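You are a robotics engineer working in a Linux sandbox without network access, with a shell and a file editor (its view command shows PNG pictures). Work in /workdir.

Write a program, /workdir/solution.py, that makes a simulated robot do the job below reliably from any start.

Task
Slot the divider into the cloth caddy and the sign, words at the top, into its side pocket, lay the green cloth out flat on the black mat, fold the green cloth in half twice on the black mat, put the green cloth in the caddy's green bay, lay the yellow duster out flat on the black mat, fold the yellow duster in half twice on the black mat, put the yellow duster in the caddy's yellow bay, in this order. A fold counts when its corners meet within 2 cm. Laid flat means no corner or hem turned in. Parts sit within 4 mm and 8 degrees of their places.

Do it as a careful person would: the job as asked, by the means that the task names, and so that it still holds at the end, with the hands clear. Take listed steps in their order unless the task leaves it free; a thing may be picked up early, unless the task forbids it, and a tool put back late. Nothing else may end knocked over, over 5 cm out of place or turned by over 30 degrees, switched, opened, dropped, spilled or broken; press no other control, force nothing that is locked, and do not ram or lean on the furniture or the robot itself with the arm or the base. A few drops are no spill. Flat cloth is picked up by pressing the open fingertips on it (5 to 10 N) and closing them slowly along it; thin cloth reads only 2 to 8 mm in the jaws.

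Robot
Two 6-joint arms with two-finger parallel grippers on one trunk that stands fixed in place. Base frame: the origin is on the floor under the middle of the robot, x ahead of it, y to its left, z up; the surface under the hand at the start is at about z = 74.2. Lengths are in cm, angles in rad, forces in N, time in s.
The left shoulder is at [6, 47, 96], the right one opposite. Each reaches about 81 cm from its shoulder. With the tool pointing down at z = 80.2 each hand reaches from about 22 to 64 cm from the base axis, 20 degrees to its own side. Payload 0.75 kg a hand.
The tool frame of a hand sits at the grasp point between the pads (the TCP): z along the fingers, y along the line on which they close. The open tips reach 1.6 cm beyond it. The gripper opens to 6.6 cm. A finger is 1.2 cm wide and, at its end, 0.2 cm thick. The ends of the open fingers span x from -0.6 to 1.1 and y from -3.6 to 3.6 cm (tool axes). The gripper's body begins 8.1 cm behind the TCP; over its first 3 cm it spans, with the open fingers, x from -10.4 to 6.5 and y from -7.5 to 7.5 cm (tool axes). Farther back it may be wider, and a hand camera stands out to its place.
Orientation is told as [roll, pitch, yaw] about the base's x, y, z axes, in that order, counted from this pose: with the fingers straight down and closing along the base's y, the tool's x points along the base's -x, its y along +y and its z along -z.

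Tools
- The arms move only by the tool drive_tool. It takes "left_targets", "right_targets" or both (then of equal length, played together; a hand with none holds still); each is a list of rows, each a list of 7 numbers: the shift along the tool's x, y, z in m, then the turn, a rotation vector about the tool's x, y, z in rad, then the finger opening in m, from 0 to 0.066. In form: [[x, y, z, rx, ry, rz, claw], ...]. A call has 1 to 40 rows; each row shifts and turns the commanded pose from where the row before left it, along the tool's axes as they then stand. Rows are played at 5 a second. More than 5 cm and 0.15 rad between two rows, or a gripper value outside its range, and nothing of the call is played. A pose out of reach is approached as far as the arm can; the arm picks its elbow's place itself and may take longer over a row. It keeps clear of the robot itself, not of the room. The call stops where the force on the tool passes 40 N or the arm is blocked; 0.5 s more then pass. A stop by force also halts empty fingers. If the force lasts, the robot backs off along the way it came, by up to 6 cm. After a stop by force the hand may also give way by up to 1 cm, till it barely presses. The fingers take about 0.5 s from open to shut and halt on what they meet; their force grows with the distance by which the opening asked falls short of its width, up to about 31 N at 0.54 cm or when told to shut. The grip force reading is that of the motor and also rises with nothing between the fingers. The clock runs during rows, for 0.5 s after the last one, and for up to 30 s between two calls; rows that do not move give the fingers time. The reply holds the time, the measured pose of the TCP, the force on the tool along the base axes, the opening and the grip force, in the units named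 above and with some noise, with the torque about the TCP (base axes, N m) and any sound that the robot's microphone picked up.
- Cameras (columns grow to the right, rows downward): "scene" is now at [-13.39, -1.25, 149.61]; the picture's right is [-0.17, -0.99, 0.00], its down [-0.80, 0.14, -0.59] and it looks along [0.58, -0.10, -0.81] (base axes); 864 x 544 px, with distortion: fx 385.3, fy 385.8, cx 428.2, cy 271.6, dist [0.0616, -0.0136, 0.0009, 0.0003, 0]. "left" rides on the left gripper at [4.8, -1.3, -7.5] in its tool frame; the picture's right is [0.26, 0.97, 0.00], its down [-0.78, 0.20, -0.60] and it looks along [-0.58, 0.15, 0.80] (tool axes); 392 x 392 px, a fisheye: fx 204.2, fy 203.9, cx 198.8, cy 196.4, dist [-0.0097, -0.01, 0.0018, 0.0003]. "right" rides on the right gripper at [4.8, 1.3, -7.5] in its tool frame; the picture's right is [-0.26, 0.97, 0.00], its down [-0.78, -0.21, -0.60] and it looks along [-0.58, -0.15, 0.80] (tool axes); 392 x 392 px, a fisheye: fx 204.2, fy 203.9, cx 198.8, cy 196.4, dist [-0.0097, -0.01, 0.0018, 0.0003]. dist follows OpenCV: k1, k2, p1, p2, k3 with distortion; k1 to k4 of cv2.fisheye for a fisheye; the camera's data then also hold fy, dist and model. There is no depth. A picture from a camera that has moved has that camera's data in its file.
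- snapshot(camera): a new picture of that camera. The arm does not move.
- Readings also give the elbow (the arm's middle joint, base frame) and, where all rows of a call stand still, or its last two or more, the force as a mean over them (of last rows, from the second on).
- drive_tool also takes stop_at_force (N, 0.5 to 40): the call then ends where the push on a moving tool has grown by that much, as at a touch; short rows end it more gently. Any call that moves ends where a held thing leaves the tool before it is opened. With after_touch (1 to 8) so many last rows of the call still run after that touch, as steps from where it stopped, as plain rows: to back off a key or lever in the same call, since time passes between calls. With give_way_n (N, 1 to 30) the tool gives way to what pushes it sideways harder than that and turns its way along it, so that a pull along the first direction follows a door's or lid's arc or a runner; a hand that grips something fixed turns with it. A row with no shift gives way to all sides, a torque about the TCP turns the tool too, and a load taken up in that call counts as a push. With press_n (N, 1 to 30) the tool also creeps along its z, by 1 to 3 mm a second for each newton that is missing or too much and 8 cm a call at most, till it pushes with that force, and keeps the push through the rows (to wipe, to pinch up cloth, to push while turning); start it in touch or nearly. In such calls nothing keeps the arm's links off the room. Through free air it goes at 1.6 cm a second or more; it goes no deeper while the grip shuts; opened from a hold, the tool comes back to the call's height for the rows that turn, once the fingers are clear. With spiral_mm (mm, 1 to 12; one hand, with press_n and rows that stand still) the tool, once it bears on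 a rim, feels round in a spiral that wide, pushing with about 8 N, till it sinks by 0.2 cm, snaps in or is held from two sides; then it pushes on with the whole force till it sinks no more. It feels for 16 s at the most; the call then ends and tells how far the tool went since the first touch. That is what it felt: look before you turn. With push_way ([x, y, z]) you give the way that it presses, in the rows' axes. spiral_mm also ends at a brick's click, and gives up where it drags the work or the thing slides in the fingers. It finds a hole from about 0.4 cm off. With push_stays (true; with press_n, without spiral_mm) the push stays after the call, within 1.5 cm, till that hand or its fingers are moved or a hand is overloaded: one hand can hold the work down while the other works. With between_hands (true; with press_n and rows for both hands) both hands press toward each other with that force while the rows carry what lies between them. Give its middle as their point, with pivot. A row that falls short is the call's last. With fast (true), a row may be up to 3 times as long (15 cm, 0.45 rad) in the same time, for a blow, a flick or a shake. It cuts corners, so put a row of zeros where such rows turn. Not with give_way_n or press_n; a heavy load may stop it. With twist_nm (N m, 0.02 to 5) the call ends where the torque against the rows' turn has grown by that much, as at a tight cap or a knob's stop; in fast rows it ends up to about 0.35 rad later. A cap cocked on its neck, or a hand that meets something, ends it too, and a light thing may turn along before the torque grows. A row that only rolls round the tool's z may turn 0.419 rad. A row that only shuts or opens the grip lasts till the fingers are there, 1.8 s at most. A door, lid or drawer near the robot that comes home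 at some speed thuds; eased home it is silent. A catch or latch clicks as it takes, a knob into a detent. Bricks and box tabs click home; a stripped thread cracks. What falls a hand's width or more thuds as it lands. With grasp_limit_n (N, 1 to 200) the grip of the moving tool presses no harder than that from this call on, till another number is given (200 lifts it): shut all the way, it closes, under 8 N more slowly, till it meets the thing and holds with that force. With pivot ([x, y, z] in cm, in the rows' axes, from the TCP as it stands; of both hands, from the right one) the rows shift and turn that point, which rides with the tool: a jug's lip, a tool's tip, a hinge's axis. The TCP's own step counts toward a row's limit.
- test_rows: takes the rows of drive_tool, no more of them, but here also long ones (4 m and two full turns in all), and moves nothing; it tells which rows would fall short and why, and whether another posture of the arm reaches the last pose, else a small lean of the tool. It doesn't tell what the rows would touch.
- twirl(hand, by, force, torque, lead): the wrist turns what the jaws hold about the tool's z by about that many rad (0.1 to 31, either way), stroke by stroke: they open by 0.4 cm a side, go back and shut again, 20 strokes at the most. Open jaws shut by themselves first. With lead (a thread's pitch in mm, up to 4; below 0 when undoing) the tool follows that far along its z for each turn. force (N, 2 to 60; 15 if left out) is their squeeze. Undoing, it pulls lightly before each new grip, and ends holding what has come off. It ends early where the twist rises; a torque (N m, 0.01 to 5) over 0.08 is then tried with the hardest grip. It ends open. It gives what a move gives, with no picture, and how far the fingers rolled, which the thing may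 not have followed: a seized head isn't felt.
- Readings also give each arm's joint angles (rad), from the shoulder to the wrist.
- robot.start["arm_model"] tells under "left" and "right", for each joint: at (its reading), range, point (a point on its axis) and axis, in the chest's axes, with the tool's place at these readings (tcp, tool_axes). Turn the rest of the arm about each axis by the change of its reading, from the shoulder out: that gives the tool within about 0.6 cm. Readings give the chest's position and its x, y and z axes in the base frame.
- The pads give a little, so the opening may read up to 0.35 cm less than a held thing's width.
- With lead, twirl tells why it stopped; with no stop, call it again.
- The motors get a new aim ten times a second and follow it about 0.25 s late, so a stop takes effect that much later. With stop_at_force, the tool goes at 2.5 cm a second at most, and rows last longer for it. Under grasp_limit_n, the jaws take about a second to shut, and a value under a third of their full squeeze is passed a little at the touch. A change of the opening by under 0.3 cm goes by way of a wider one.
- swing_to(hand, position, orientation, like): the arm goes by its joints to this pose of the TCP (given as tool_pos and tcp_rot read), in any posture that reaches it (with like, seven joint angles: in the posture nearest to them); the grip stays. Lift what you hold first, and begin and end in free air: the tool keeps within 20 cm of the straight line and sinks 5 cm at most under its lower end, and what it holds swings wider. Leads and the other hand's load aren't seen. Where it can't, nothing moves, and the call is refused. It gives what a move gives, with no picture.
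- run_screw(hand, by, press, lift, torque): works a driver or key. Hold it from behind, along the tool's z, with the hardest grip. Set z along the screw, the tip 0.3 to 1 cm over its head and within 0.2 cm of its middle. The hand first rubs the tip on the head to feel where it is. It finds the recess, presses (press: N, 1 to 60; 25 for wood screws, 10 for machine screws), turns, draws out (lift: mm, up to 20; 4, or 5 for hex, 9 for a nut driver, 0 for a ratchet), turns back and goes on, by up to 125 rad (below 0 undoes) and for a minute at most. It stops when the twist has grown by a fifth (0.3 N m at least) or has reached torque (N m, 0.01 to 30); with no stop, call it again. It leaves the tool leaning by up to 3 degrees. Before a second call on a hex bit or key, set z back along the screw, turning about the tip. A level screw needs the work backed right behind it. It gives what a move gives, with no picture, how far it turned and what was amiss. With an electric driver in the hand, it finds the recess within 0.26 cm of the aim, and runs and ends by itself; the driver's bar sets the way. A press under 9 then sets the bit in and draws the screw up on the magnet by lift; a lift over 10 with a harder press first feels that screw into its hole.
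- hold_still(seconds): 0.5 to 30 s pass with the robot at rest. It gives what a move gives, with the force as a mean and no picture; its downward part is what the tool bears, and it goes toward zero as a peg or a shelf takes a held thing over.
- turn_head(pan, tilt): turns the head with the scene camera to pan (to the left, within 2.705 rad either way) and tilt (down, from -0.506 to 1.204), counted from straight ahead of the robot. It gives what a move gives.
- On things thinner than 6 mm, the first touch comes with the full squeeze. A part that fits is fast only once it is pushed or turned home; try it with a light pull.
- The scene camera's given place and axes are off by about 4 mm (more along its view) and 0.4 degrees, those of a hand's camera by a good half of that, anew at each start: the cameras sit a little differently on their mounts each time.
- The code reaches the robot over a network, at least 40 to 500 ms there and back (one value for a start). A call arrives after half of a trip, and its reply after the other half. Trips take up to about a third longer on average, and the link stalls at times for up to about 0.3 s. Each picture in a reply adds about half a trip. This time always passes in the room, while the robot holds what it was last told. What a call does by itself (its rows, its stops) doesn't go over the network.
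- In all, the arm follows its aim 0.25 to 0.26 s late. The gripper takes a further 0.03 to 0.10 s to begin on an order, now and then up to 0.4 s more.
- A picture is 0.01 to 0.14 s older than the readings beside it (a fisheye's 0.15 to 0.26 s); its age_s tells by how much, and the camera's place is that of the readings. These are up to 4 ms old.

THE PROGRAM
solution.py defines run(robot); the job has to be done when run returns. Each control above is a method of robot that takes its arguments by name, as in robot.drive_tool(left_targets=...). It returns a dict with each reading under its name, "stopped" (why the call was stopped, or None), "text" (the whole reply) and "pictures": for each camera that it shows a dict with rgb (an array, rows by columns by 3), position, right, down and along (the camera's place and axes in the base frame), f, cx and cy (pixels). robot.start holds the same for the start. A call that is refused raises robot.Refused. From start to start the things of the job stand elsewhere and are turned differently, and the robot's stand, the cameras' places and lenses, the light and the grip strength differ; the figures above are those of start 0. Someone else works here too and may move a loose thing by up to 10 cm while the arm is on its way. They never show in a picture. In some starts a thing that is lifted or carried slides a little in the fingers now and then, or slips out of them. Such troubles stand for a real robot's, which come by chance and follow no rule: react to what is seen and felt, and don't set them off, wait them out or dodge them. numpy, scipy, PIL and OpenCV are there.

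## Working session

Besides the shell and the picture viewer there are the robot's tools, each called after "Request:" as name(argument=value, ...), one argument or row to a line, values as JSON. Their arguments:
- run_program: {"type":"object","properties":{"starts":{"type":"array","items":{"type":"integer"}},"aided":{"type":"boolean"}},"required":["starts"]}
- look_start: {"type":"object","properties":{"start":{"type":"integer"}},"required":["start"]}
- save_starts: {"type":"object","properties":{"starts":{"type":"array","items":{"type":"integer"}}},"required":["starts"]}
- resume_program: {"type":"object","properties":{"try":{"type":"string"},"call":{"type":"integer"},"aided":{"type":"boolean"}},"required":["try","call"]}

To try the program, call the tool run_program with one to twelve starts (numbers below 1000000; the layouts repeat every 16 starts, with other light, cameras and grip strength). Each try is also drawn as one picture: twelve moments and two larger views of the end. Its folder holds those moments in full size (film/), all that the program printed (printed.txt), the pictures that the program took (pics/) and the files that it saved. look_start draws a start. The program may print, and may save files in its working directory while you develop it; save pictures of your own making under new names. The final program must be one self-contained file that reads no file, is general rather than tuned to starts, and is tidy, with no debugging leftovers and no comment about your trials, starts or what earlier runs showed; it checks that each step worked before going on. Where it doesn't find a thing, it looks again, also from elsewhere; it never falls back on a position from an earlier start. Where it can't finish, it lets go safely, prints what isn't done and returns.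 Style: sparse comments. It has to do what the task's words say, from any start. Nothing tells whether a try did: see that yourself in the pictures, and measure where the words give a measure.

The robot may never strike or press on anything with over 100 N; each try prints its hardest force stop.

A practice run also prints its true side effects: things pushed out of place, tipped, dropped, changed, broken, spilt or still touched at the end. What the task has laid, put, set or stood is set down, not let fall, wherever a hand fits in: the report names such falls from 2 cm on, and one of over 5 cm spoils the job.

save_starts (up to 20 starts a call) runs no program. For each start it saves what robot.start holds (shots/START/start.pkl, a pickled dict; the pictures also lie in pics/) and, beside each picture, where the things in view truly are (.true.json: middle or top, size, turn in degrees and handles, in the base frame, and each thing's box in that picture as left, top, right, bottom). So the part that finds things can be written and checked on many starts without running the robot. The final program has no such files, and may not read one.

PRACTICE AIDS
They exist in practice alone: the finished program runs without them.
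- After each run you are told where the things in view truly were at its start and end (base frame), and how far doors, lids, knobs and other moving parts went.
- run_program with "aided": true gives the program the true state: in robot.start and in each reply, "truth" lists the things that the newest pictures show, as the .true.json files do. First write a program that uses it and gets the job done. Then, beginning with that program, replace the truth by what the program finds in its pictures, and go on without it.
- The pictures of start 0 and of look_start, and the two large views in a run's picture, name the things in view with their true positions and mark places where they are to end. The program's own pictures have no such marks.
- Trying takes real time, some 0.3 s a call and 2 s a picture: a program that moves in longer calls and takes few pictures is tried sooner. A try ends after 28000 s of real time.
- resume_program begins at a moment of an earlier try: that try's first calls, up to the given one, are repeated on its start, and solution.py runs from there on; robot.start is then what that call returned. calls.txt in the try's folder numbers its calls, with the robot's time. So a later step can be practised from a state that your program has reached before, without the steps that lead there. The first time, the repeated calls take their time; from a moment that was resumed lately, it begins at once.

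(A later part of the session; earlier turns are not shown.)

```bash
cd /workdir; wc -l src/*.py; cat src/a_geom.py src/c_arm.py
```

```text
   106 src/a_geom.py
   130 src/b_edges.py
   316 src/c_arm.py
   248 src/d_world.py
   314 src/e_plates.py
    93 src/f_outline.py
   323 src/g_hands.py
   226 src/h_spread.py
   205 src/i_fold.py
  1961 total
import re
from itertools import islice, product

import cv2
import numpy as np
from scipy import ndimage as ndi
from scipy.optimize import least_squares
from scipy.spatial.transform import Rotation

UP = np.array([0.0, 0.0, 1.0])
POINT_DOWN = np.diag([-1.0, 1.0, -1.0])


def unit(v):
    v = np.asarray(v, float)
    return v / np.maximum(np.linalg.norm(v, axis=-1, keepdims=True), 1e-9)


def norm(v):
    return float(np.linalg.norm(v))


def turn(vector):
    return cv2.Rodrigues(np.asarray(vector, float))[0]


def turn_of(matrix):
    return Rotation.from_matrix(matrix).as_rotvec()


def wrap(angle, period=2 * np.pi):
    return (angle + period / 2) % period - period / 2


def at(xy, z):
    xy = np.asarray(xy, float)[..., :2]
    return np.concatenate([xy, np.broadcast_to(z, xy.shape[:-1])[..., None]], -1)


def heading(angle):
    return np.array([np.cos(angle), np.sin(angle)])


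def angle_of(v):
    return float(np.arctan2(v[1], v[0]))


def left_of(v):
    return np.array([-v[1], v[0]])


class View:
    """A picture with its camera model."""

    def __init__(self, picture):
        self.rgb = np.asarray(picture["rgb"])
        self.pos = np.array(picture["position"], float)
        u, _, vt = np.linalg.svd(np.array([picture[k] for k in ("right", "down", "along")], float).T)
        self.axes = u @ vt
        self.focal = np.array([picture["f"], picture.get("fy", picture["f"])], float)
        self.centre = np.array([picture["cx"], picture["cy"]], float)
        self.dist = np.array(picture["dist"], float)
        self.fisheye = picture["model"] == "fisheye"

    def project(self, points, pos=None, axes=None):
        p = (np.asarray(points, float) - (self.pos if pos is None else pos)) @ (self.axes if axes is None else axes)
        k = self.dist
        if self.fisheye:
            r = np.maximum(np.hypot(p[..., 0], p[..., 1]), 1e-9)
            t = np.arctan2(r, p[..., 2])
            s = np.minimum(t * t, 3.0)
            xy = p[..., :2] * (t * (1 + s * (k[0] + s * (k[1] + s * (k[2] + s * k[3])))) / r)[..., None]
        else:
            x, y = np.moveaxis(p[..., :2] / np.maximum(p[..., 2:], 1e-3), -1, 0)
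            s = np.minimum(x * x + y * y, 3.0)
            g = 1 + s * (k[0] + s * (k[1] + s * k[4]))
            xy = np.stack([x * g + 2 * k[2] * x * y + k[3] * (s + 2 * x * x),
                           y * g + k[2] * (s + 2 * y * y) + 2 * k[3] * x * y], -1)
        return xy * self.focal + self.centre

    def rays(self, pixels):
        pixels = np.asarray(pixels, float)
        xy = (pixels.reshape(-1, 2) - self.centre) / self.focal
        k = self.dist
        if self.fisheye:
            r = np.maximum(np.linalg.norm(xy, axis=1), 1e-9)
            t = r
            for _ in range(5):
                s = t * t
                t = r / (1 + s * (k[0] + s * (k[1] + s * (k[2] + s * k[3]))))
            d = np.c_[xy * (np.sin(t) / r)[:, None], np.cos(t)]
        else:
            d = unit(at(cv2.undistortPoints(xy[:, None], np.eye(3), k)[:, 0], 1.0))
        return (d @ self.axes.T).reshape(pixels.shape[:-1] + (3,))

    def on_plane(self, pixels, z):
        d = self.rays(pixels)
        return self.pos + d * ((z - self.pos[2]) / np.minimum(d[..., 2], -0.02))[..., None]


def sample(image, pixels, outside=0.0):
    pixels = np.asarray(pixels, np.float32)
    grid = pixels if pixels.ndim == 3 else pixels.reshape(-1, 1, 2)
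    out = cv2.remap(image, np.ascontiguousarray(grid), None, cv2.INTER_LINEAR,
                    borderMode=cv2.BORDER_CONSTANT, borderValue=(outside,) * 3)
    return out.reshape(pixels.shape[:-1] + image.shape[2:])


SURFACE = 74.2
TIP = 1.6
OPEN = 6.6
ROW_TIME = 0.2
TRIM_LIMIT = np.array([3.0] * 3 + [0.15] * 3)


class Pose:
    """A rigid frame; for a hand also the finger opening and how hard it is to press down."""

    def __init__(self, pos, axes=np.eye(3), grip=None, push=0.0):
        self.pos, self.axes, self.grip, self.push = np.array(pos, float), np.array(axes, float), grip, push

    def __matmul__(self, other):
        if isinstance(other, Pose):
            return Pose(self.pos + self.axes @ other.pos, self.axes @ other.axes)
        return np.asarray(other, float) @ self.axes.T + self.pos

    def inverse(self):
        return Pose(-self.pos @ self.axes, self.axes.T)

    def shifted(self, by, grip=None):
        return Pose(self.pos + by, self.axes, self.grip if grip is None else grip)

    def raised(self, by, grip=None):
        return self.shifted(UP * by, grip)

    def opened(self, grip):
        return Pose(self.pos, self.axes, grip)

    def twisted(self, twist):
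        return Pose(self.pos + twist[:3], turn(twist[3:]) @ self.axes, self.grip)

    def twist_to(self, other):
        return np.r_[other.pos - self.pos, turn_of(other.axes @ self.axes.T)]

    @property
    def yaw(self):
        return angle_of(self.axes[:, 0])

    @property
    def facing(self):
        """Heading of a hand."""
        return angle_of(-left_of(self.axes[:, 1]))

    @property
    def tip(self):
        return self.pos + TIP * self.axes[:, 2]


def level(xy, z, yaw):
    return Pose(at(xy, z), turn(UP * yaw))


def hand_axes(yaw, lean=0.0, cant=0.0):
    """Fingers down and closing across the heading yaw; they lean towards that heading and cant to its left."""
    return turn(UP * yaw) @ turn([cant, 0, 0]) @ turn([0, -lean, 0]) @ POINT_DOWN


def tips_at(tip, axes, grip=None):
    return Pose(tip - TIP * axes[:, 2], axes, grip)


class Arm:
    """One arm: its reach, its command, and how its true pose differs from the read one."""

    SPREAD = np.r_[[0.04] * 6, [0.5, 0.5, 0.15], [0.2] * 3, [0.004] * 3]
    LOOSENESS = np.diag([0.08] * 3 + [0.003] * 3) ** 2
    FRICTION = np.array([4.0, 10.0, 5.5, 1.0, 1.0, 5.0]) / 1000
    STIFFNESS = np.array([2.4, 2.4, 2.7, 1.1, 1.1, 1.1]) * 1e4

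    def __init__(self, name, start):
        self.name = name
        model = start["arm_model"][name]
        points = np.array(model["point"]) + start["chest position"]
        self.shoulder = points[1]
        self.side = np.sign(self.shoulder[1])
        self.upper, self.fore = norm(points[3] - points[1]), norm(points[5] - points[3])
        self.hand = norm(np.array(model["tcp"]) + start["chest position"] - points[5])
        self.information, self.evidence = np.diag(self.SPREAD ** -2), np.zeros(len(self.SPREAD))
        self.offsets = self.evidence.copy()
        self.update(start)
        self.aim = self.sent = self.read.opened(min(self.width, OPEN))
        self.trim, self.lead = np.zeros(6), np.zeros(6)

    def update(self, reply):
        axes = Rotation.from_euler("xyz", reply[self.name + "_tcp_rot"]).as_matrix() @ POINT_DOWN
        self.read = Pose(reply[self.name + "_tool_pos"], axes)
        self.width = reply[self.name + "_grip_width"]
        self.force = np.array(reply.get(self.name + "_mean force", reply[self.name + "_force"]))

    def links(self, pose):
        wrist = pose.pos - self.hand * pose.axes[:, 2]
        span = wrist - self.shoulder
        out, far = unit(at(span, 0.0)), norm(span)
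        rise = np.arcsin(span[2] / far) + np.arccos(
            np.clip((self.upper ** 2 + far ** 2 - self.fore ** 2) / (2 * self.upper * far), -1, 1))
        return out, rise, self.shoulder + self.upper * (np.cos(rise) * out + np.sin(rise) * UP), wrist

    def roll(self, pose):
        """Angle of the last joint."""
        _, _, elbow, wrist = self.links(pose)
        hinge = unit(np.cross(wrist - elbow, pose.axes[:, 2]))
        return float(np.arctan2(hinge @ pose.axes[:, 0], hinge @ pose.axes[:, 1]))

    def slack(self, pose):
        """How far, in cm, the pose lies inside the arm's comfortable range."""
        out, rise, elbow, wrist = self.links(pose)
        fore, z = unit(wrist - elbow), pose.axes[:, 2]
        bend, hinge = np.arccos(np.clip(fore @ z, -1, 1)), unit(np.cross(fore, z))
        span = norm(wrist - self.shoulder)
        return float(min(self.upper + self.fore - 0.6 - span, span - 16, 12 * (rise - 0.19), 12 * (bend - 0.25),
                         12 * (2.1 - bend), 8 * (2.8 - abs(self.roll(pose))), 8 * (hinge @ np.cross(UP, out) - 0.2)))

    def error_basis(self, pose):
        """Twists of the tool (first nine) and its camera (all) per unit of each unknown offset."""
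        out, _, elbow, wrist = self.links(pose)
        across, fore, z = np.cross(UP, out), unit(wrist - elbow), pose.axes[:, 2]
        joints = ((UP, self.shoulder), (across, self.shoulder), (across, elbow), (fore, wrist),
                  (unit(np.cross(fore, z)), wrist), (z, wrist))
        lens = pose @ [4.8, -1.3 * self.side, -7.5]
        turns = [np.r_[np.cross(a, pose.pos - p), a] for a, p in joints + tuple((a, lens) for a in pose.axes.T)]
        shifts = [np.r_[a, 0, 0, 0] for a in (*np.eye(3), *pose.axes.T)]
        return np.array(turns[:6] + shifts + turns[6:]).T

    def error(self, read):
        return self.error_basis(read)[:, :9] @ self.offsets[:9]

    def learn(self, twist, covariance):
        basis, weight = self.error_basis(self.read), np.linalg.inv(covariance + self.LOOSENESS)
        self.information = self.information + basis.T @ weight @ basis
        self.evidence = self.evidence + basis.T @ weight @ twist
        self.offsets = np.linalg.solve(self.information, self.evidence)

    def to_read(self, pose):
        guess = pose.twisted(-self.error(pose))
        return pose.twisted(-self.error(guess))

    @property
    def pose(self):
        return self.read.twisted(self.error(self.read))

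    @property
    def goal(self):
        return self.aim.twisted(self.error(self.aim))

    def reaches(self, *poses, slack=0.0):
        error = self.error(poses[0]) if self.slack(poses[0]) > -6 else np.zeros(6)
        return all(self.slack(p.twisted(-error)) >= slack for p in poses)

    def reaching(self, tip, yaw, lean=0.0, cant=0.0, grip=None, slack=0.5):
        """Pose with the fingertips at tip, leaning and canted as little more than asked as the reach allows."""
        low = tip[2] < SURFACE + 5
        options = [(abs(l - lean) + 1.6 * abs(c - cant) + (l - lean) ** 2, l, c)
                   for l in lean + np.arange(-0.5, 1.3, 0.05) for c in cant + np.arange(-0.7, 0.75, 0.1)
                   if np.hypot(l, c) < (0.7 if low else 1.35)]
        error, best = self.error(tips_at(tip, hand_axes(yaw, lean, cant))), (-np.inf, None)
        for _, l, c in sorted(options):
            pose = tips_at(tip, hand_axes(yaw, l, c), grip)
            room = self.slack(pose.twisted(-error))
            if room >= slack:
                return pose
            best = max(best, (room, pose), key=lambda b: b[0])
        return best[1]

    def bearing(self, point):
        return angle_of(np.asarray(point)[:2] - self.shoulder[:2])

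    def between(self, a, b, share):
        """Pose on the way from a to b, turning the way that the last joint allows."""
        turning = wrap(angle_of(b.axes[:, 1]) - angle_of(a.axes[:, 1]))
        if abs(turning) > 1.0 and min(-a.axes[2, 2], -b.axes[2, 2]) > 0.4:
            expected = self.roll(a) - self.roll(b) + wrap(self.bearing(b.pos) - self.bearing(a.pos))
            turning = expected + wrap(turning - expected)
        rest = turn_of(turn(-UP * turning) @ b.axes @ a.axes.T)
        return Pose(a.pos + share * (b.pos - a.pos), turn(UP * turning * share) @ turn(rest * share) @ a.axes,
                    a.grip + share * (b.grip - a.grip)), abs(turning) + norm(rest)

    def overcome(self, twist, pose):
        """Leads each joint's command by its friction, the way that it is to move."""
        jacobian = self.error_basis(pose)[:, :6]
        if pose.push:
            # the joints are wound up so that the fingertips press straight down and do not skid
            self.lead = np.zeros(6)
            return jacobian @ (jacobian[2] * -pose.push / self.STIFFNESS)
        step = np.linalg.solve(jacobian, twist)
        self.lead = np.clip(self.lead + 5 * np.sign(step) * np.maximum(np.abs(step) - 3e-4, 0), -self.FRICTION, self.FRICTION)
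        return jacobian @ self.lead

    def row_to(self, pose):
        command = pose.twisted(self.trim + self.overcome(self.aim.twist_to(pose), pose))
        shift, spin = (command.pos - self.sent.pos) @ self.sent.axes, turn_of(self.sent.axes.T @ command.axes)
        shift, spin = shift * min(1.0, 4.95 / max(norm(shift), 1e-9)), spin * min(1.0, 0.148 / max(norm(spin), 1e-9))
        self.aim, self.sent = pose, self.sent @ Pose(shift, turn(spin))
        return [float(v) for v in (*(shift / 100), *spin, np.clip(pose.grip, 0, OPEN) / 100)]

    def resume(self, sent):
        self.sent, self.aim = sent, self.read.opened(self.aim.grip)

    def body(self, grip):
        """Points on the outside of the hand, in the tool's frame."""
        fingers = [[x, side * (grip / 2 + y), z] for side in (-1, 1) for z, wide, thick in
                   ((TIP, 0.6, 0.2), (0, 0.8, 1.0), (-1.5, 1.0, 1.8), (-3, 1.3, 3.2), (-4.5, 1.8, 4.2), (-6.5, 2.0, 4.2))
                   for x in (-wide, wide) for y in (0, thick)]
        rail = [[x, y, z] for x in (-3.5, 3.5) for y in np.linspace(-7.5, 7.5, 7) for z in (-8.1, -11.5)]
        camera = [[x, y - 1.3 * self.side, z] for x in (3.5, 6.5) for y in (-1.4, 1.4) for z in (-6.4, -9)]
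        bracket = [[x, y, z] for x in (-7, -10.6) for y in (-3, 0, 3) for z in (-8.1, -11, -14)]
        wrist = [[x, y, z] for x in (-3, 3) for y in (-3.5, 3.5) for z in (-15, -19, -23)]
        return np.array(fingers + rail + camera + bracket + wrist)


class Rig:
    """Moves both arms in true coordinates."""

    def __init__(self, robot):
        self.robot = robot
        self.left, self.right = Arm("left", robot.start), Arm("right", robot.start)
        self.arms = (self.left, self.right)
        self.reply = robot.start

    def other(self, arm):
        return self.right if arm is self.left else self.left

    def note(self, reply):
        self.reply = reply
        for arm in self.arms:
            arm.update(reply)

    def play(self, paths, **options):
        """Plays lists of read poses as rows; gives the reason if it was stopped."""
        first, count, skip = 0, max(len(p) for p in paths.values()), 0
        while first < count:
            rows, trails = {}, {}
            for arm, path in paths.items():
                rows[arm.name + "_targets"], trails[arm] = [], [(arm.sent, arm.aim)]
                for pose in path[first:first + 40]:
                    rows[arm.name + "_targets"].append(arm.row_to(pose))
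                    trails[arm].append((arm.sent, arm.aim))
            self.note(self.robot.drive_tool(**rows, **options))
            stopped, played = self.reply["stopped"], min(count - first, 40)
            short = re.findall(r"(\w+) hand out of reach.*?row (\d+)", self.reply["text"])
            ends = re.findall(r"row (\d+)", stopped or "")[:1] or [number for _, number in short]
            row = min([played] + [max(int(number), 1) for number in ends])
            for arm, trail in trails.items():
                arm.sent, arm.aim = trail[row]
                if stopped and "row's line" in stopped:
                    way = unit(arm.sent.pos - trail[row - 1][0].pos)
                    arm.resume(arm.sent.shifted(way * ((arm.read.pos - arm.sent.pos) @ way)))
                elif stopped or arm.name in dict(short):
                    arm.resume(arm.read)
                elif "press_n" in options:
                    way = arm.sent.axes @ options["push_way"]
                    arm.resume(arm.sent.shifted(way * ((arm.read.pos - arm.sent.pos) @ way + 0.4)))
            if stopped:
                return stopped
            # a row that falls short ends the call; the rest of the way is taken up a little farther on
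            skip += row < played
            first = min(first + row + skip, count - 1) if row < played else first + row
        return None

    def press(self, paths, force, **options):
        """Plays the paths while the hands press down."""
        way = unit(sum(-UP @ arm.sent.axes for arm in paths))
        return self.play(paths, press_n=force, push_way=[float(v) for v in way], **options)

    def move(self, paths, speed=20.0, grip_speed=12.0, rest=0, **options):
        """Moves hands together through equally many true poses; speed (cm/s) may be given per leg."""
        paths = {arm: [p] if isinstance(p, Pose) else list(p) for arm, p in paths.items()}
        legs = max(len(p) for p in paths.values())
        steps = {arm: [arm.aim] for arm in paths}
        for leg, pace in enumerate(np.broadcast_to(speed, legs)):
            ends, count = {}, 1
            for arm, path in paths.items():
                a, b = steps[arm][-1], arm.to_read(path[min(leg, len(path) - 1)])
                ends[arm] = a, b.opened(a.grip if b.grip is None else b.grip)
                count = max(count, norm(b.pos - a.pos) / (pace * ROW_TIME), arm.between(*ends[arm], 0)[1] / 0.13,
                            abs(ends[arm][1].grip - a.grip) / (grip_speed * ROW_TIME))
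            count = int(np.ceil(count))
            for arm, (a, b) in ends.items():
                steps[arm] += [arm.between(a, b, k / count)[0] for k in range(1, count + 1)]
        return self.play({arm: s[1:] + [s[-1]] * rest for arm, s in steps.items()}, **options)

    def settle(self, *arms, within=0.2, angle=0.025, rounds=3, weights=(1, 1, 1)):
        """Trims the command in free air until the hands rest where they are aimed."""
        for _ in range(rounds):
            paths = {}
            for arm in arms:
                miss = arm.read.twist_to(arm.aim)
                if norm(miss[:3] * weights) > within or norm(miss[3:]) > angle:
                    miss *= min(0.8, 1.5 / max(norm(miss[:3]), 1e-6), 0.1 / max(norm(miss[3:]), 1e-6))
                    arm.trim = np.clip(arm.trim + miss, -TRIM_LIMIT, TRIM_LIMIT)
                    arm.overcome(miss, arm.aim)
                    paths[arm] = [arm.aim] * 2
            if not paths or self.play(paths):
                break

    def grip(self, openings, speed=12.0, rest=1, **options):
        count = max(int(np.ceil(abs(o - arm.aim.grip) / (speed * ROW_TIME))) for arm, o in openings.items())
        return self.play({arm: [arm.aim.opened(g) for g in np.r_[np.linspace(arm.aim.grip, o, count + 1)[1:], [o] * rest]]
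                          for arm, o in openings.items()}, **options)

    def parked(self, arm):
        return Pose(at(arm.shoulder + [21, -3 * arm.side, 0], SURFACE + 28), hand_axes(0.0), OPEN)

    def park(self, *arms):
        paths = {}
        for arm in arms or self.arms:
            here, home = arm.goal, self.parked(arm)
            if norm(here.pos - home.pos) > 3:
                inward = unit(at(arm.shoulder - here.pos, 0.0))
                rise = max(SURFACE + 16 - here.pos[2], 0.0)
                paths[arm] = [here.raised(rise / 2), here.shifted(UP * rise + inward * rise / 3), home]
        if paths:
            self.move(paths, 22)
```

```bash
cd /workdir; cat src/g_hands.py
```

```text
BITE = 2.7
PINCH_OPENING = 4.5
HOVER = 5.0
LEANS = (0.1, 0.0, 0.2, -0.1, 0.3, -0.2, 0.4, -0.3, 0.5, -0.4, 0.6, -0.5)
DECK, DECK_SIZE = Pose([0, 0, 60]), (31, 80, 62)
HAND_BLOCKS = (((0, 0, -0.7), (2.4, 8, 4.6)), ((0, 0, -5.5), (4, 12.9, 5.2)), ((0, 0, -9.8), (7, 15, 3.4)),
               ((-6.8, 0, -11), (7.6, 6, 5.9)), ((5, 0, -7.7), (3, 5.4, 2.6)), ((0, 0, -17), (6, 7, 12)))


class Mishap(Exception):
    """The cloth slipped, or was not where it had been seen."""


class Pinch:
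    """A place for the open fingertips; the hand's picture is checked within radius of point."""

    def __init__(self, arm, pose, point, radius, along=None, cost=0.0):
        self.arm, self.pose, self.point, self.radius, self.along, self.cost = arm, pose, point, radius, along, cost
        self.outer, self.offset, self.bite = 0.0, 0.0, BITE


def gap(*hands):
    """Clearance between two hands, each given as its arm and pose."""
    return min(box_distance(pose @ arm.body(pose.grip), other @ Pose(centre), size)
               for (arm, pose), (_, other) in (hands, hands[::-1]) for centre, size in HAND_BLOCKS)


def cant_towards(direction, facing, cant):
    return cant * np.sign(direction @ left_of(heading(facing)))


class Hands:
    """Seeing, pinching, carrying and letting go of cloth."""

    def __init__(self, world):
        self.world, self.rig = world, world.rig
        self.held, self.missed = {}, []

    def seen(self, view, colour, plan, z):
        return sample(cloth_share(view, colour), view.project(at(plan.xy, z)), np.nan)

    def outline(self, colour, height=0.15):
        """The cloth as the head sees it, or None."""
        world, plan = self.world, self.world.plan
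        view = world.overview()
        world.track_caddy(view)
        label = plan.fill(rectangle(world.bay(colour), LABEL_SIZE, 0.8))
        mask = (self.seen(view, colour, plan, SURFACE + height) > 0.45) & ~label
        for blob in blobs(morph(mask, cv2.MORPH_CLOSE, 1), 700):
            if world.table[blob].mean() > 0.4:
                return Outline(plan, ndi.binary_fill_holes(blob), SURFACE + height)
        return None

    def look(self, colour, height=0.15):
        self.stand_by()
        outline = self.outline(colour, height)
        if outline is None and not self.held:
            self.rig.park()
            for pan, tilt in ((0.0, 0.0), (0.45, 0.0), (-0.45, 0.0), (0.0, 0.25)):
                self.world.glance(pan, tilt)
                outline = outline or self.outline(colour, height)
            self.world.glance(0.0, 0.0)
        DBG_look(self, colour, outline)
        if outline is None:
            raise Mishap("the cloth is not in sight")
        return outline

    def room(self, arm, pose):
        """Clearance of a hand from the caddy, what stands in it, the wall and the robot."""
        world, points = self.world, pose @ arm.body(pose.grip)
        plates = [plate.distance(points, world.caddy @ plate.seat) for plate in world.fitted]
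        return min(plates + [world.caddy_gap(points), world.mat.pos[0] + 30 - points[:, 0].max(), box_distance(points, DECK, DECK_SIZE)])

    def fitting(self, arm, tip, yaw, opening, cant=0.0, leans=LEANS):
        """Poses with the open fingertips at tip that the arm reaches and has room for."""
        other, fingers = self.rig.other(arm), tip + np.outer(np.linspace(-0.5, 0.5, 7) * opening, at(left_of(heading(yaw)), 0.0))
        if self.world.caddy_gap(fingers) < 0.8:
            return
        for lean in leans:
            pose = tips_at(tip, hand_axes(yaw, lean, cant), opening)
            if arm.reaches(pose.raised(-0.7), pose, slack=X.slack) and arm.reaches(pose.raised(HOVER + 1), slack=X.slack - 0.4) and self.room(arm, pose) > 0.8:
                if other not in self.held or gap((arm, pose), (other, other.goal.opened(0.0))) > 3.0:
                    yield abs(lean - 0.05) + 0.1 * abs(arm.roll(pose)), pose

    def edge_pinches(self, arm, outline, corner, ahead, offsets=(1.5, 2.2, 3.0, 4.0, 5.0)):
        """Ways of pinching an edge beside a corner with one fingertip on the cloth, the best first."""
        along = corner.ahead if ahead else corner.behind
        found = []
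        for skew in (0, 0.2, -0.2, 0.4, -0.4):
            across = heading(angle_of(along) + skew + (np.pi / 2 if ahead else -np.pi / 2))
            for offset in offsets:
                rim = outline.rim(corner.xy + offset * along, across)
                if rim is not None and outline.inside(rim + BITE * across) > 1.0:
                    break
            else:
                continue
            tip = at(rim + (BITE - PINCH_OPENING / 2) * across, SURFACE)
            if box_distance(tip[None], self.world.caddy, TRAY_SIZE) < 0 or tip[0] < self.world.edge + 2:
                continue
            extra = 2 * abs(skew) + 0.3 * abs(offset - offsets[0]) + sum(norm(rim - spot) < 3 for spot in self.missed)
            for flip in (0, np.pi):
                for cost, pose in islice(self.fitting(arm, tip, angle_of(along) + skew + flip, PINCH_OPENING), 4):
                    pinch = Pinch(arm, pose, rim, 5.5, heading(angle_of(along) + skew), cost + extra + 0.1 * flip)
                    pinch.outer, pinch.offset = -np.sign(across @ pose.axes[:2, 1]), offset
                    found.append(pinch)
        return sorted(found, key=lambda p: p.cost)

    def ridge_pinches(self, arm, tip, along, radius, opening=4.0, leans=LEANS, flips=(0, np.pi), cant=0.0):
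        """Ways of raising a ridge that runs through tip, with both fingertips on the cloth, the best first."""
        found = [Pinch(arm, pose, tip[:2], radius, along, cost + 0.1 * flip) for flip in flips
                 for cost, pose in islice(self.fitting(arm, tip, angle_of(along) + flip, opening, cant * np.cos(flip), leans), 5)]
        return sorted(found, key=lambda p: p.cost)

    @staticmethod
    def together(first, second, least=3.5):
        pairs = sorted(product(first[:12], second[:12]), key=lambda p: p[0].cost + p[1].cost)
        return next((list(pair) for pair in pairs if gap(*((p.arm, p.pose) for p in pair)) > least), None)

    def hover(self, poses, height=SURFACE + 12):
        """Brings hands to poses by a way above the things on the table."""
        paths = {}
        for arm, pose in poses.items():
            here = arm.goal
            far = norm((here.pos - pose.pos)[:2]) > 3 or abs(wrap(here.facing - pose.facing)) > 0.5
            away = here.raised(far * max(height - here.tip[2], 0), arm.aim.grip)
            above = (pose.raised(far * max(z - pose.tip[2], 0)) for z in height - np.arange(8))
            paths[arm] = [away if arm.reaches(away) else arm.reaching(away.tip, away.facing, grip=away.grip),
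                          next(filter(arm.reaches, above), pose), pose]
        self.carry(paths, 24, rest=1)

    def locate(self, pinch, outline, colour, follow):
        """How far the hand is to move by its own picture; unless it is to follow the cloth, that is only checked."""
        arm, point = pinch.arm, pinch.point
        view = self.world.close_up(arm, learn=False)
        own = view.tool.twist_to(arm.pose) * [1, 1, 0, 0, 0, 1]
        if not pinch.radius:
            return own
        other = self.rig.other(arm)
        body = other.pose @ other.body(other.width)
        body = body[(body - view.pos) @ view.axes[:, 2] > 1]
        if len(body) > 2:
            cv2.fillConvexPoly(view.classes, cv2.convexHull(view.project(body).astype(np.int32)), 0)
        patch = Plan(point - pinch.radius, point + pinch.radius, 0.2 + pinch.radius / 100)
        share = self.seen(view, colour, patch, outline.z)
        known = np.isfinite(share) & (np.linalg.norm(patch.xy - point, axis=-1) < pinch.radius)
        known &= np.abs(outline.inside(patch.xy)) < (5.5 if pinch.radius < 6 else 2.0)
        if known.sum() < 200:
            return own
        shift = np.zeros(2)
        for step, count in ((0.3, 8), (0.06, 4)):
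            shifts = shift + step * np.array(list(product(range(-count, count + 1), repeat=2)))
            expected = np.clip(0.5 + 3 * outline.inside(patch.xy[known] - shifts[:, None]), 0, 1)
            misfit = np.abs(expected - share[known]).mean(1) + 0.008 * (shifts ** 2).sum(1)
            shift = shifts[misfit.argmin()]
        P('   locate', arm.name, shift, own[:2], view.fitted, round(misfit.min(), 3), known.sum()); DBG_aim(view, point, outline, shift)
        if misfit.min() > 0.25 - 0.05 * follow or norm(shift) > (2.6 if follow and misfit.min() < 0.12 else 1.8):
            self.missed.append(point)
            raise Mishap("the cloth is not where it was seen")
        return own + np.r_[shift, 0, 0, 0, 0] * follow

    def reach_for(self, pinches, outline, colour, exact):
        """Brings the open fingertips onto the cloth."""
        self.hover({p.arm: p.pose.raised(HOVER) for p in pinches})
        for p in pinches:
            p.pose = p.pose.twisted(self.locate(p, outline, colour, not exact))
        self.carry({p.arm: p.pose.raised(1.5) for p in pinches}, 10, rest=1)
        self.rig.settle(*(p.arm for p in pinches), within=0.2, angle=0.012 if exact else 0.025, rounds=2 + exact, weights=(1, 1, 0.4))
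        self.carry({p.arm: p.pose.raised(-0.3) for p in pinches}, 4)
        for _ in range(3 * exact):
            misses = {p: at(p.pose.tip - p.arm.pose.tip, 0.0) for p in pinches}
            P('   touch', [np.r_[miss @ p.pose.axes[:, 1], norm(miss)] for p, miss in misses.items()])
            off = [p for p, miss in misses.items() if abs(miss @ p.pose.axes[:, 1]) > 0.08 or norm(miss) > 0.5]
            if not off:
                break
            self.carry({p.arm: p.pose.raised(1.5) for p in off}, 8)
            for p in off:
                p.arm.trim[:3] += 0.8 * misses[p]
            self.carry({p.arm: [p.pose.raised(1.5), p.pose.raised(-0.3)] for p in off}, 4)

    def rub(self, arms, openings, force, shifts=None):
        """Presses the fingertips down while they open or close."""
        forces = dict(zip(arms, np.broadcast_to(force, len(arms))))
        touch = {arm: arm.aim.raised(arm.read.pos[2] - arm.aim.pos[2]) for arm in arms}
        stopped = self.rig.play({arm: [Pose(p.pos, p.axes, p.grip, (forces[arm] + 2) * k) for k in (0.4, 0.7, 1, 1)] for arm, p in touch.items()},
                                grasp_limit_n=200)
        rows = {}
        for arm, p in touch.items():
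            push, way = forces[arm] + 2 + np.clip(forces[arm] - arm.force[2], -5, 5), np.zeros(3) if shifts is None else shifts[arm]
            # the slight sway keeps the rows at their pace
            rows[arm] = [Pose(p.pos + p.axes[:, 0] * 0.012 * (k % 2) + way * (grip - openings[0]), p.axes, grip, push) for k, grip in enumerate(openings)]
        return stopped or self.rig.play(rows)

    def nip(self, pinches, force, shifts=None):
        """Closes the fingertips along the cloth, going on if it springs free on the way."""
        arms, opening = [p.arm for p in pinches], pinches[0].pose.grip
        for _ in range(3):
            stopped = self.rub(arms, np.r_[np.linspace(opening, 0, int(2 * opening) + 2), 0, 0], force, shifts)
            opening = min(arm.width for arm in arms)
            if "left the tool" not in (stopped or "") or opening < 0.1:
                break
        return stopped

    def take(self, pinches, outline, colour, force=11.0, exact=False):
        self.reach_for(pinches, outline, colour, exact)
        self.grasped(pinches, self.nip(pinches, force))

    def grasped(self, pinches, stopped):
        for p in pinches:
            P('   pinched', p.arm.name, p.arm.width, 'at', p.point, p.arm.pose.tip - p.pose.tip, p.arm.force, ROBOT[0].time)
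            self.held[p.arm] = p
        self.missed += [p.point for p in pinches]
        self.check(stopped)
        self.carry({p.arm: p.arm.pose.raised(2.5, 0.0) for p in pinches}, 8)
        self.missed = []

    def check(self, stopped):
        lost = [arm for arm in self.held if arm.width < 0.05 or "left the tool" in (stopped or "") and f"({arm.name} hand)" in stopped]
        for arm in lost:
            del self.held[arm]
        if lost or stopped:
            raise Mishap("the cloth slipped" if lost else stopped)

    def carry(self, paths, speed, **options):
        self.check(self.rig.move(paths, speed, **options))

    def insist(self, paths, speed, **options):
        """A motion that is taken up again after a stop."""
        for _ in range(3):
            if not self.rig.move(paths, speed, **options):
                break

    def let_go(self, *arms):
        """Sets pinched edges down: the inner fingertip stays while the outer one strokes the hem out."""
        if not arms:
            return
        self.rig.move({arm: arm.goal.raised(SURFACE + 0.1 + 0.3 * arm.width - arm.goal.tip[2]) for arm in arms}, 8, stop_at_force=18)
        paths = {}
        for arm in arms:
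            here, pinch = arm.goal, self.held.pop(arm)
            opening = pinch.bite + 0.8
            opened = here.shifted((unit(at(here.axes[:, 1], 0.0)) * pinch.outer + UP * abs(here.axes[2, 1])) * opening / 2, opening)
            paths[arm] = [opened, opened.raised(2.5), opened.raised(5.0, 6.0)]
        self.insist(paths, 10, grip_speed=4.5)

    def stroke(self, pinches, outline, colour):
        """Smooths corners: the inner fingertip holds the cloth while the outer one slides out over the corner."""
        arms = [p.arm for p in pinches]
        self.reach_for(pinches, outline, colour, False)
        self.rub(arms, np.r_[0.6, 0.6, np.linspace(0.6, 6.2, 9), 6.2], X.iron, {p.arm: p.pose.axes[:, 1] * np.sign(p.pose.axes[:2, 1] @ p.along) / 2 for p in pinches})
        self.insist({arm: arm.goal.raised(4.0) for arm in arms}, 10)

    def lift_free(self):
        paths = {arm: [arm.goal.raised(0.5, max(arm.aim.grip, 3.0)), arm.goal.raised(max(SURFACE + 8 - arm.goal.tip[2], 0.5), PINCH_OPENING)]
                 for arm in self.rig.arms if arm not in self.held}
        if paths:
            self.insist(paths, 10)

    def recover(self):
        """Sets down on the mat whatever is still held."""
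        mat = self.world.mat.pos
        self.lift_free()
        for attempt in range(2):
            try:
                self.stand_by()
                paths = {}
                for arm in self.held:
                    here, end = arm.goal, mat[:2] + (4, arm.side * (12 if len(self.held) > 1 else 3))
                    if here.tip[2] > SURFACE + 3.5 or box_distance(here.tip[None], self.world.mat, (*MAT_SIZE, 9)) > 0:
                        paths[arm] = [arm.reaching(at(xy, z), here.facing, 0.1, grip=0.0) for xy, z in
                                      ((here.tip, max(here.tip[2], SURFACE + 18)), (end - (12, 0), SURFACE + 22), (end, SURFACE + 2))]
                if paths:
                    self.carry(paths, 15)
                break
            except Mishap:
                continue
        self.let_go(*self.held)

    def stand_by(self):
        """Takes the free hands out of the head's view of the mat."""
        poses = {}
        for arm in self.rig.arms:
            pose = tips_at(np.array([self.world.mat.pos[0] - 11, arm.side * 36, SURFACE + 19]), hand_axes(-arm.side * 1.0), PINCH_OPENING)
            if arm not in self.held and norm(arm.goal.pos - pose.pos) > 3:
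                poses[arm] = pose
        if poses:
            self.hover(poses)

    def pair(self, middle, span, facings, angle=np.pi / 2, cant=0.0):
        """Poses of both hands holding a line; cant turns the fingers towards the robot."""
        reach, poses = at(heading(angle), 0.0) * span / 2, []
        for arm, facing in zip(self.rig.arms, facings):
            lean = (0.15 + max(24 - span, 0) * 0.045) * np.cos(facing - angle - (arm.side + 1) * np.pi / 2)
            poses.append(arm.reaching(middle + arm.side * reach, facing, lean, cant_towards(-heading(0.0), facing, cant), 0.0, 1.3))
        return poses

    def both(self, pairs, speed, **options):
        self.carry(dict(zip(self.rig.arms, zip(*pairs))), speed, **options)

    def span(self):
        return norm(self.rig.left.pose.tip - self.rig.right.pose.tip)

    def hang(self, middle, span):
        """Lifts what both hands hold and brings it across in front of the robot; gives the hands' headings."""
        arms = self.rig.arms
        a, b = (arm.goal.tip for arm in arms)
        start, angle = (a + b) / 2, angle_of(a - b)
        facings, turns = np.array([arm.goal.facing for arm in arms]), np.zeros(2)
        for k, arm in enumerate(arms):
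            # each hand turns its part of the cloth towards the other hand, the way that its last joint allows
            end = wrap(facings[k] - arm.side * np.pi / 2 - angle_of(self.held[arm].along) - arm.bearing(middle))
            turns[k] = end - wrap(facings[k] - arm.bearing(arm.goal.pos)) + arm.bearing(middle) - arm.bearing(arm.goal.pos)
        self.both([self.pair(at(start + (middle - start) * share, start[2] + (middle[2] - start[2]) * rise), span,
                             facings + turns * share, angle + wrap(np.pi / 2 - angle) * share)
                   for share, rise in ((0.05, 0.3), (0.2, 0.6), (0.5, 0.85), (0.8, 0.97), (1, 1))], 18, rest=1)
        return facings + turns

    def over_edge(self, length, end, height):
        """Way (x, z, share of the cant) that draws a hanging cloth over the table's edge, which combs it straight."""
        edge, low = self.world.edge, max(0.45 * length, 6.5)
        return [(x, SURFACE + z, cant) for x, z, cant in (
            (edge - 3.5, length + 3, 0.5), (edge - 3.5, low, 1), (edge + 4, 0.6 * low, 1), (end - 4, height + 1, 1), (end, height, 1))]
```

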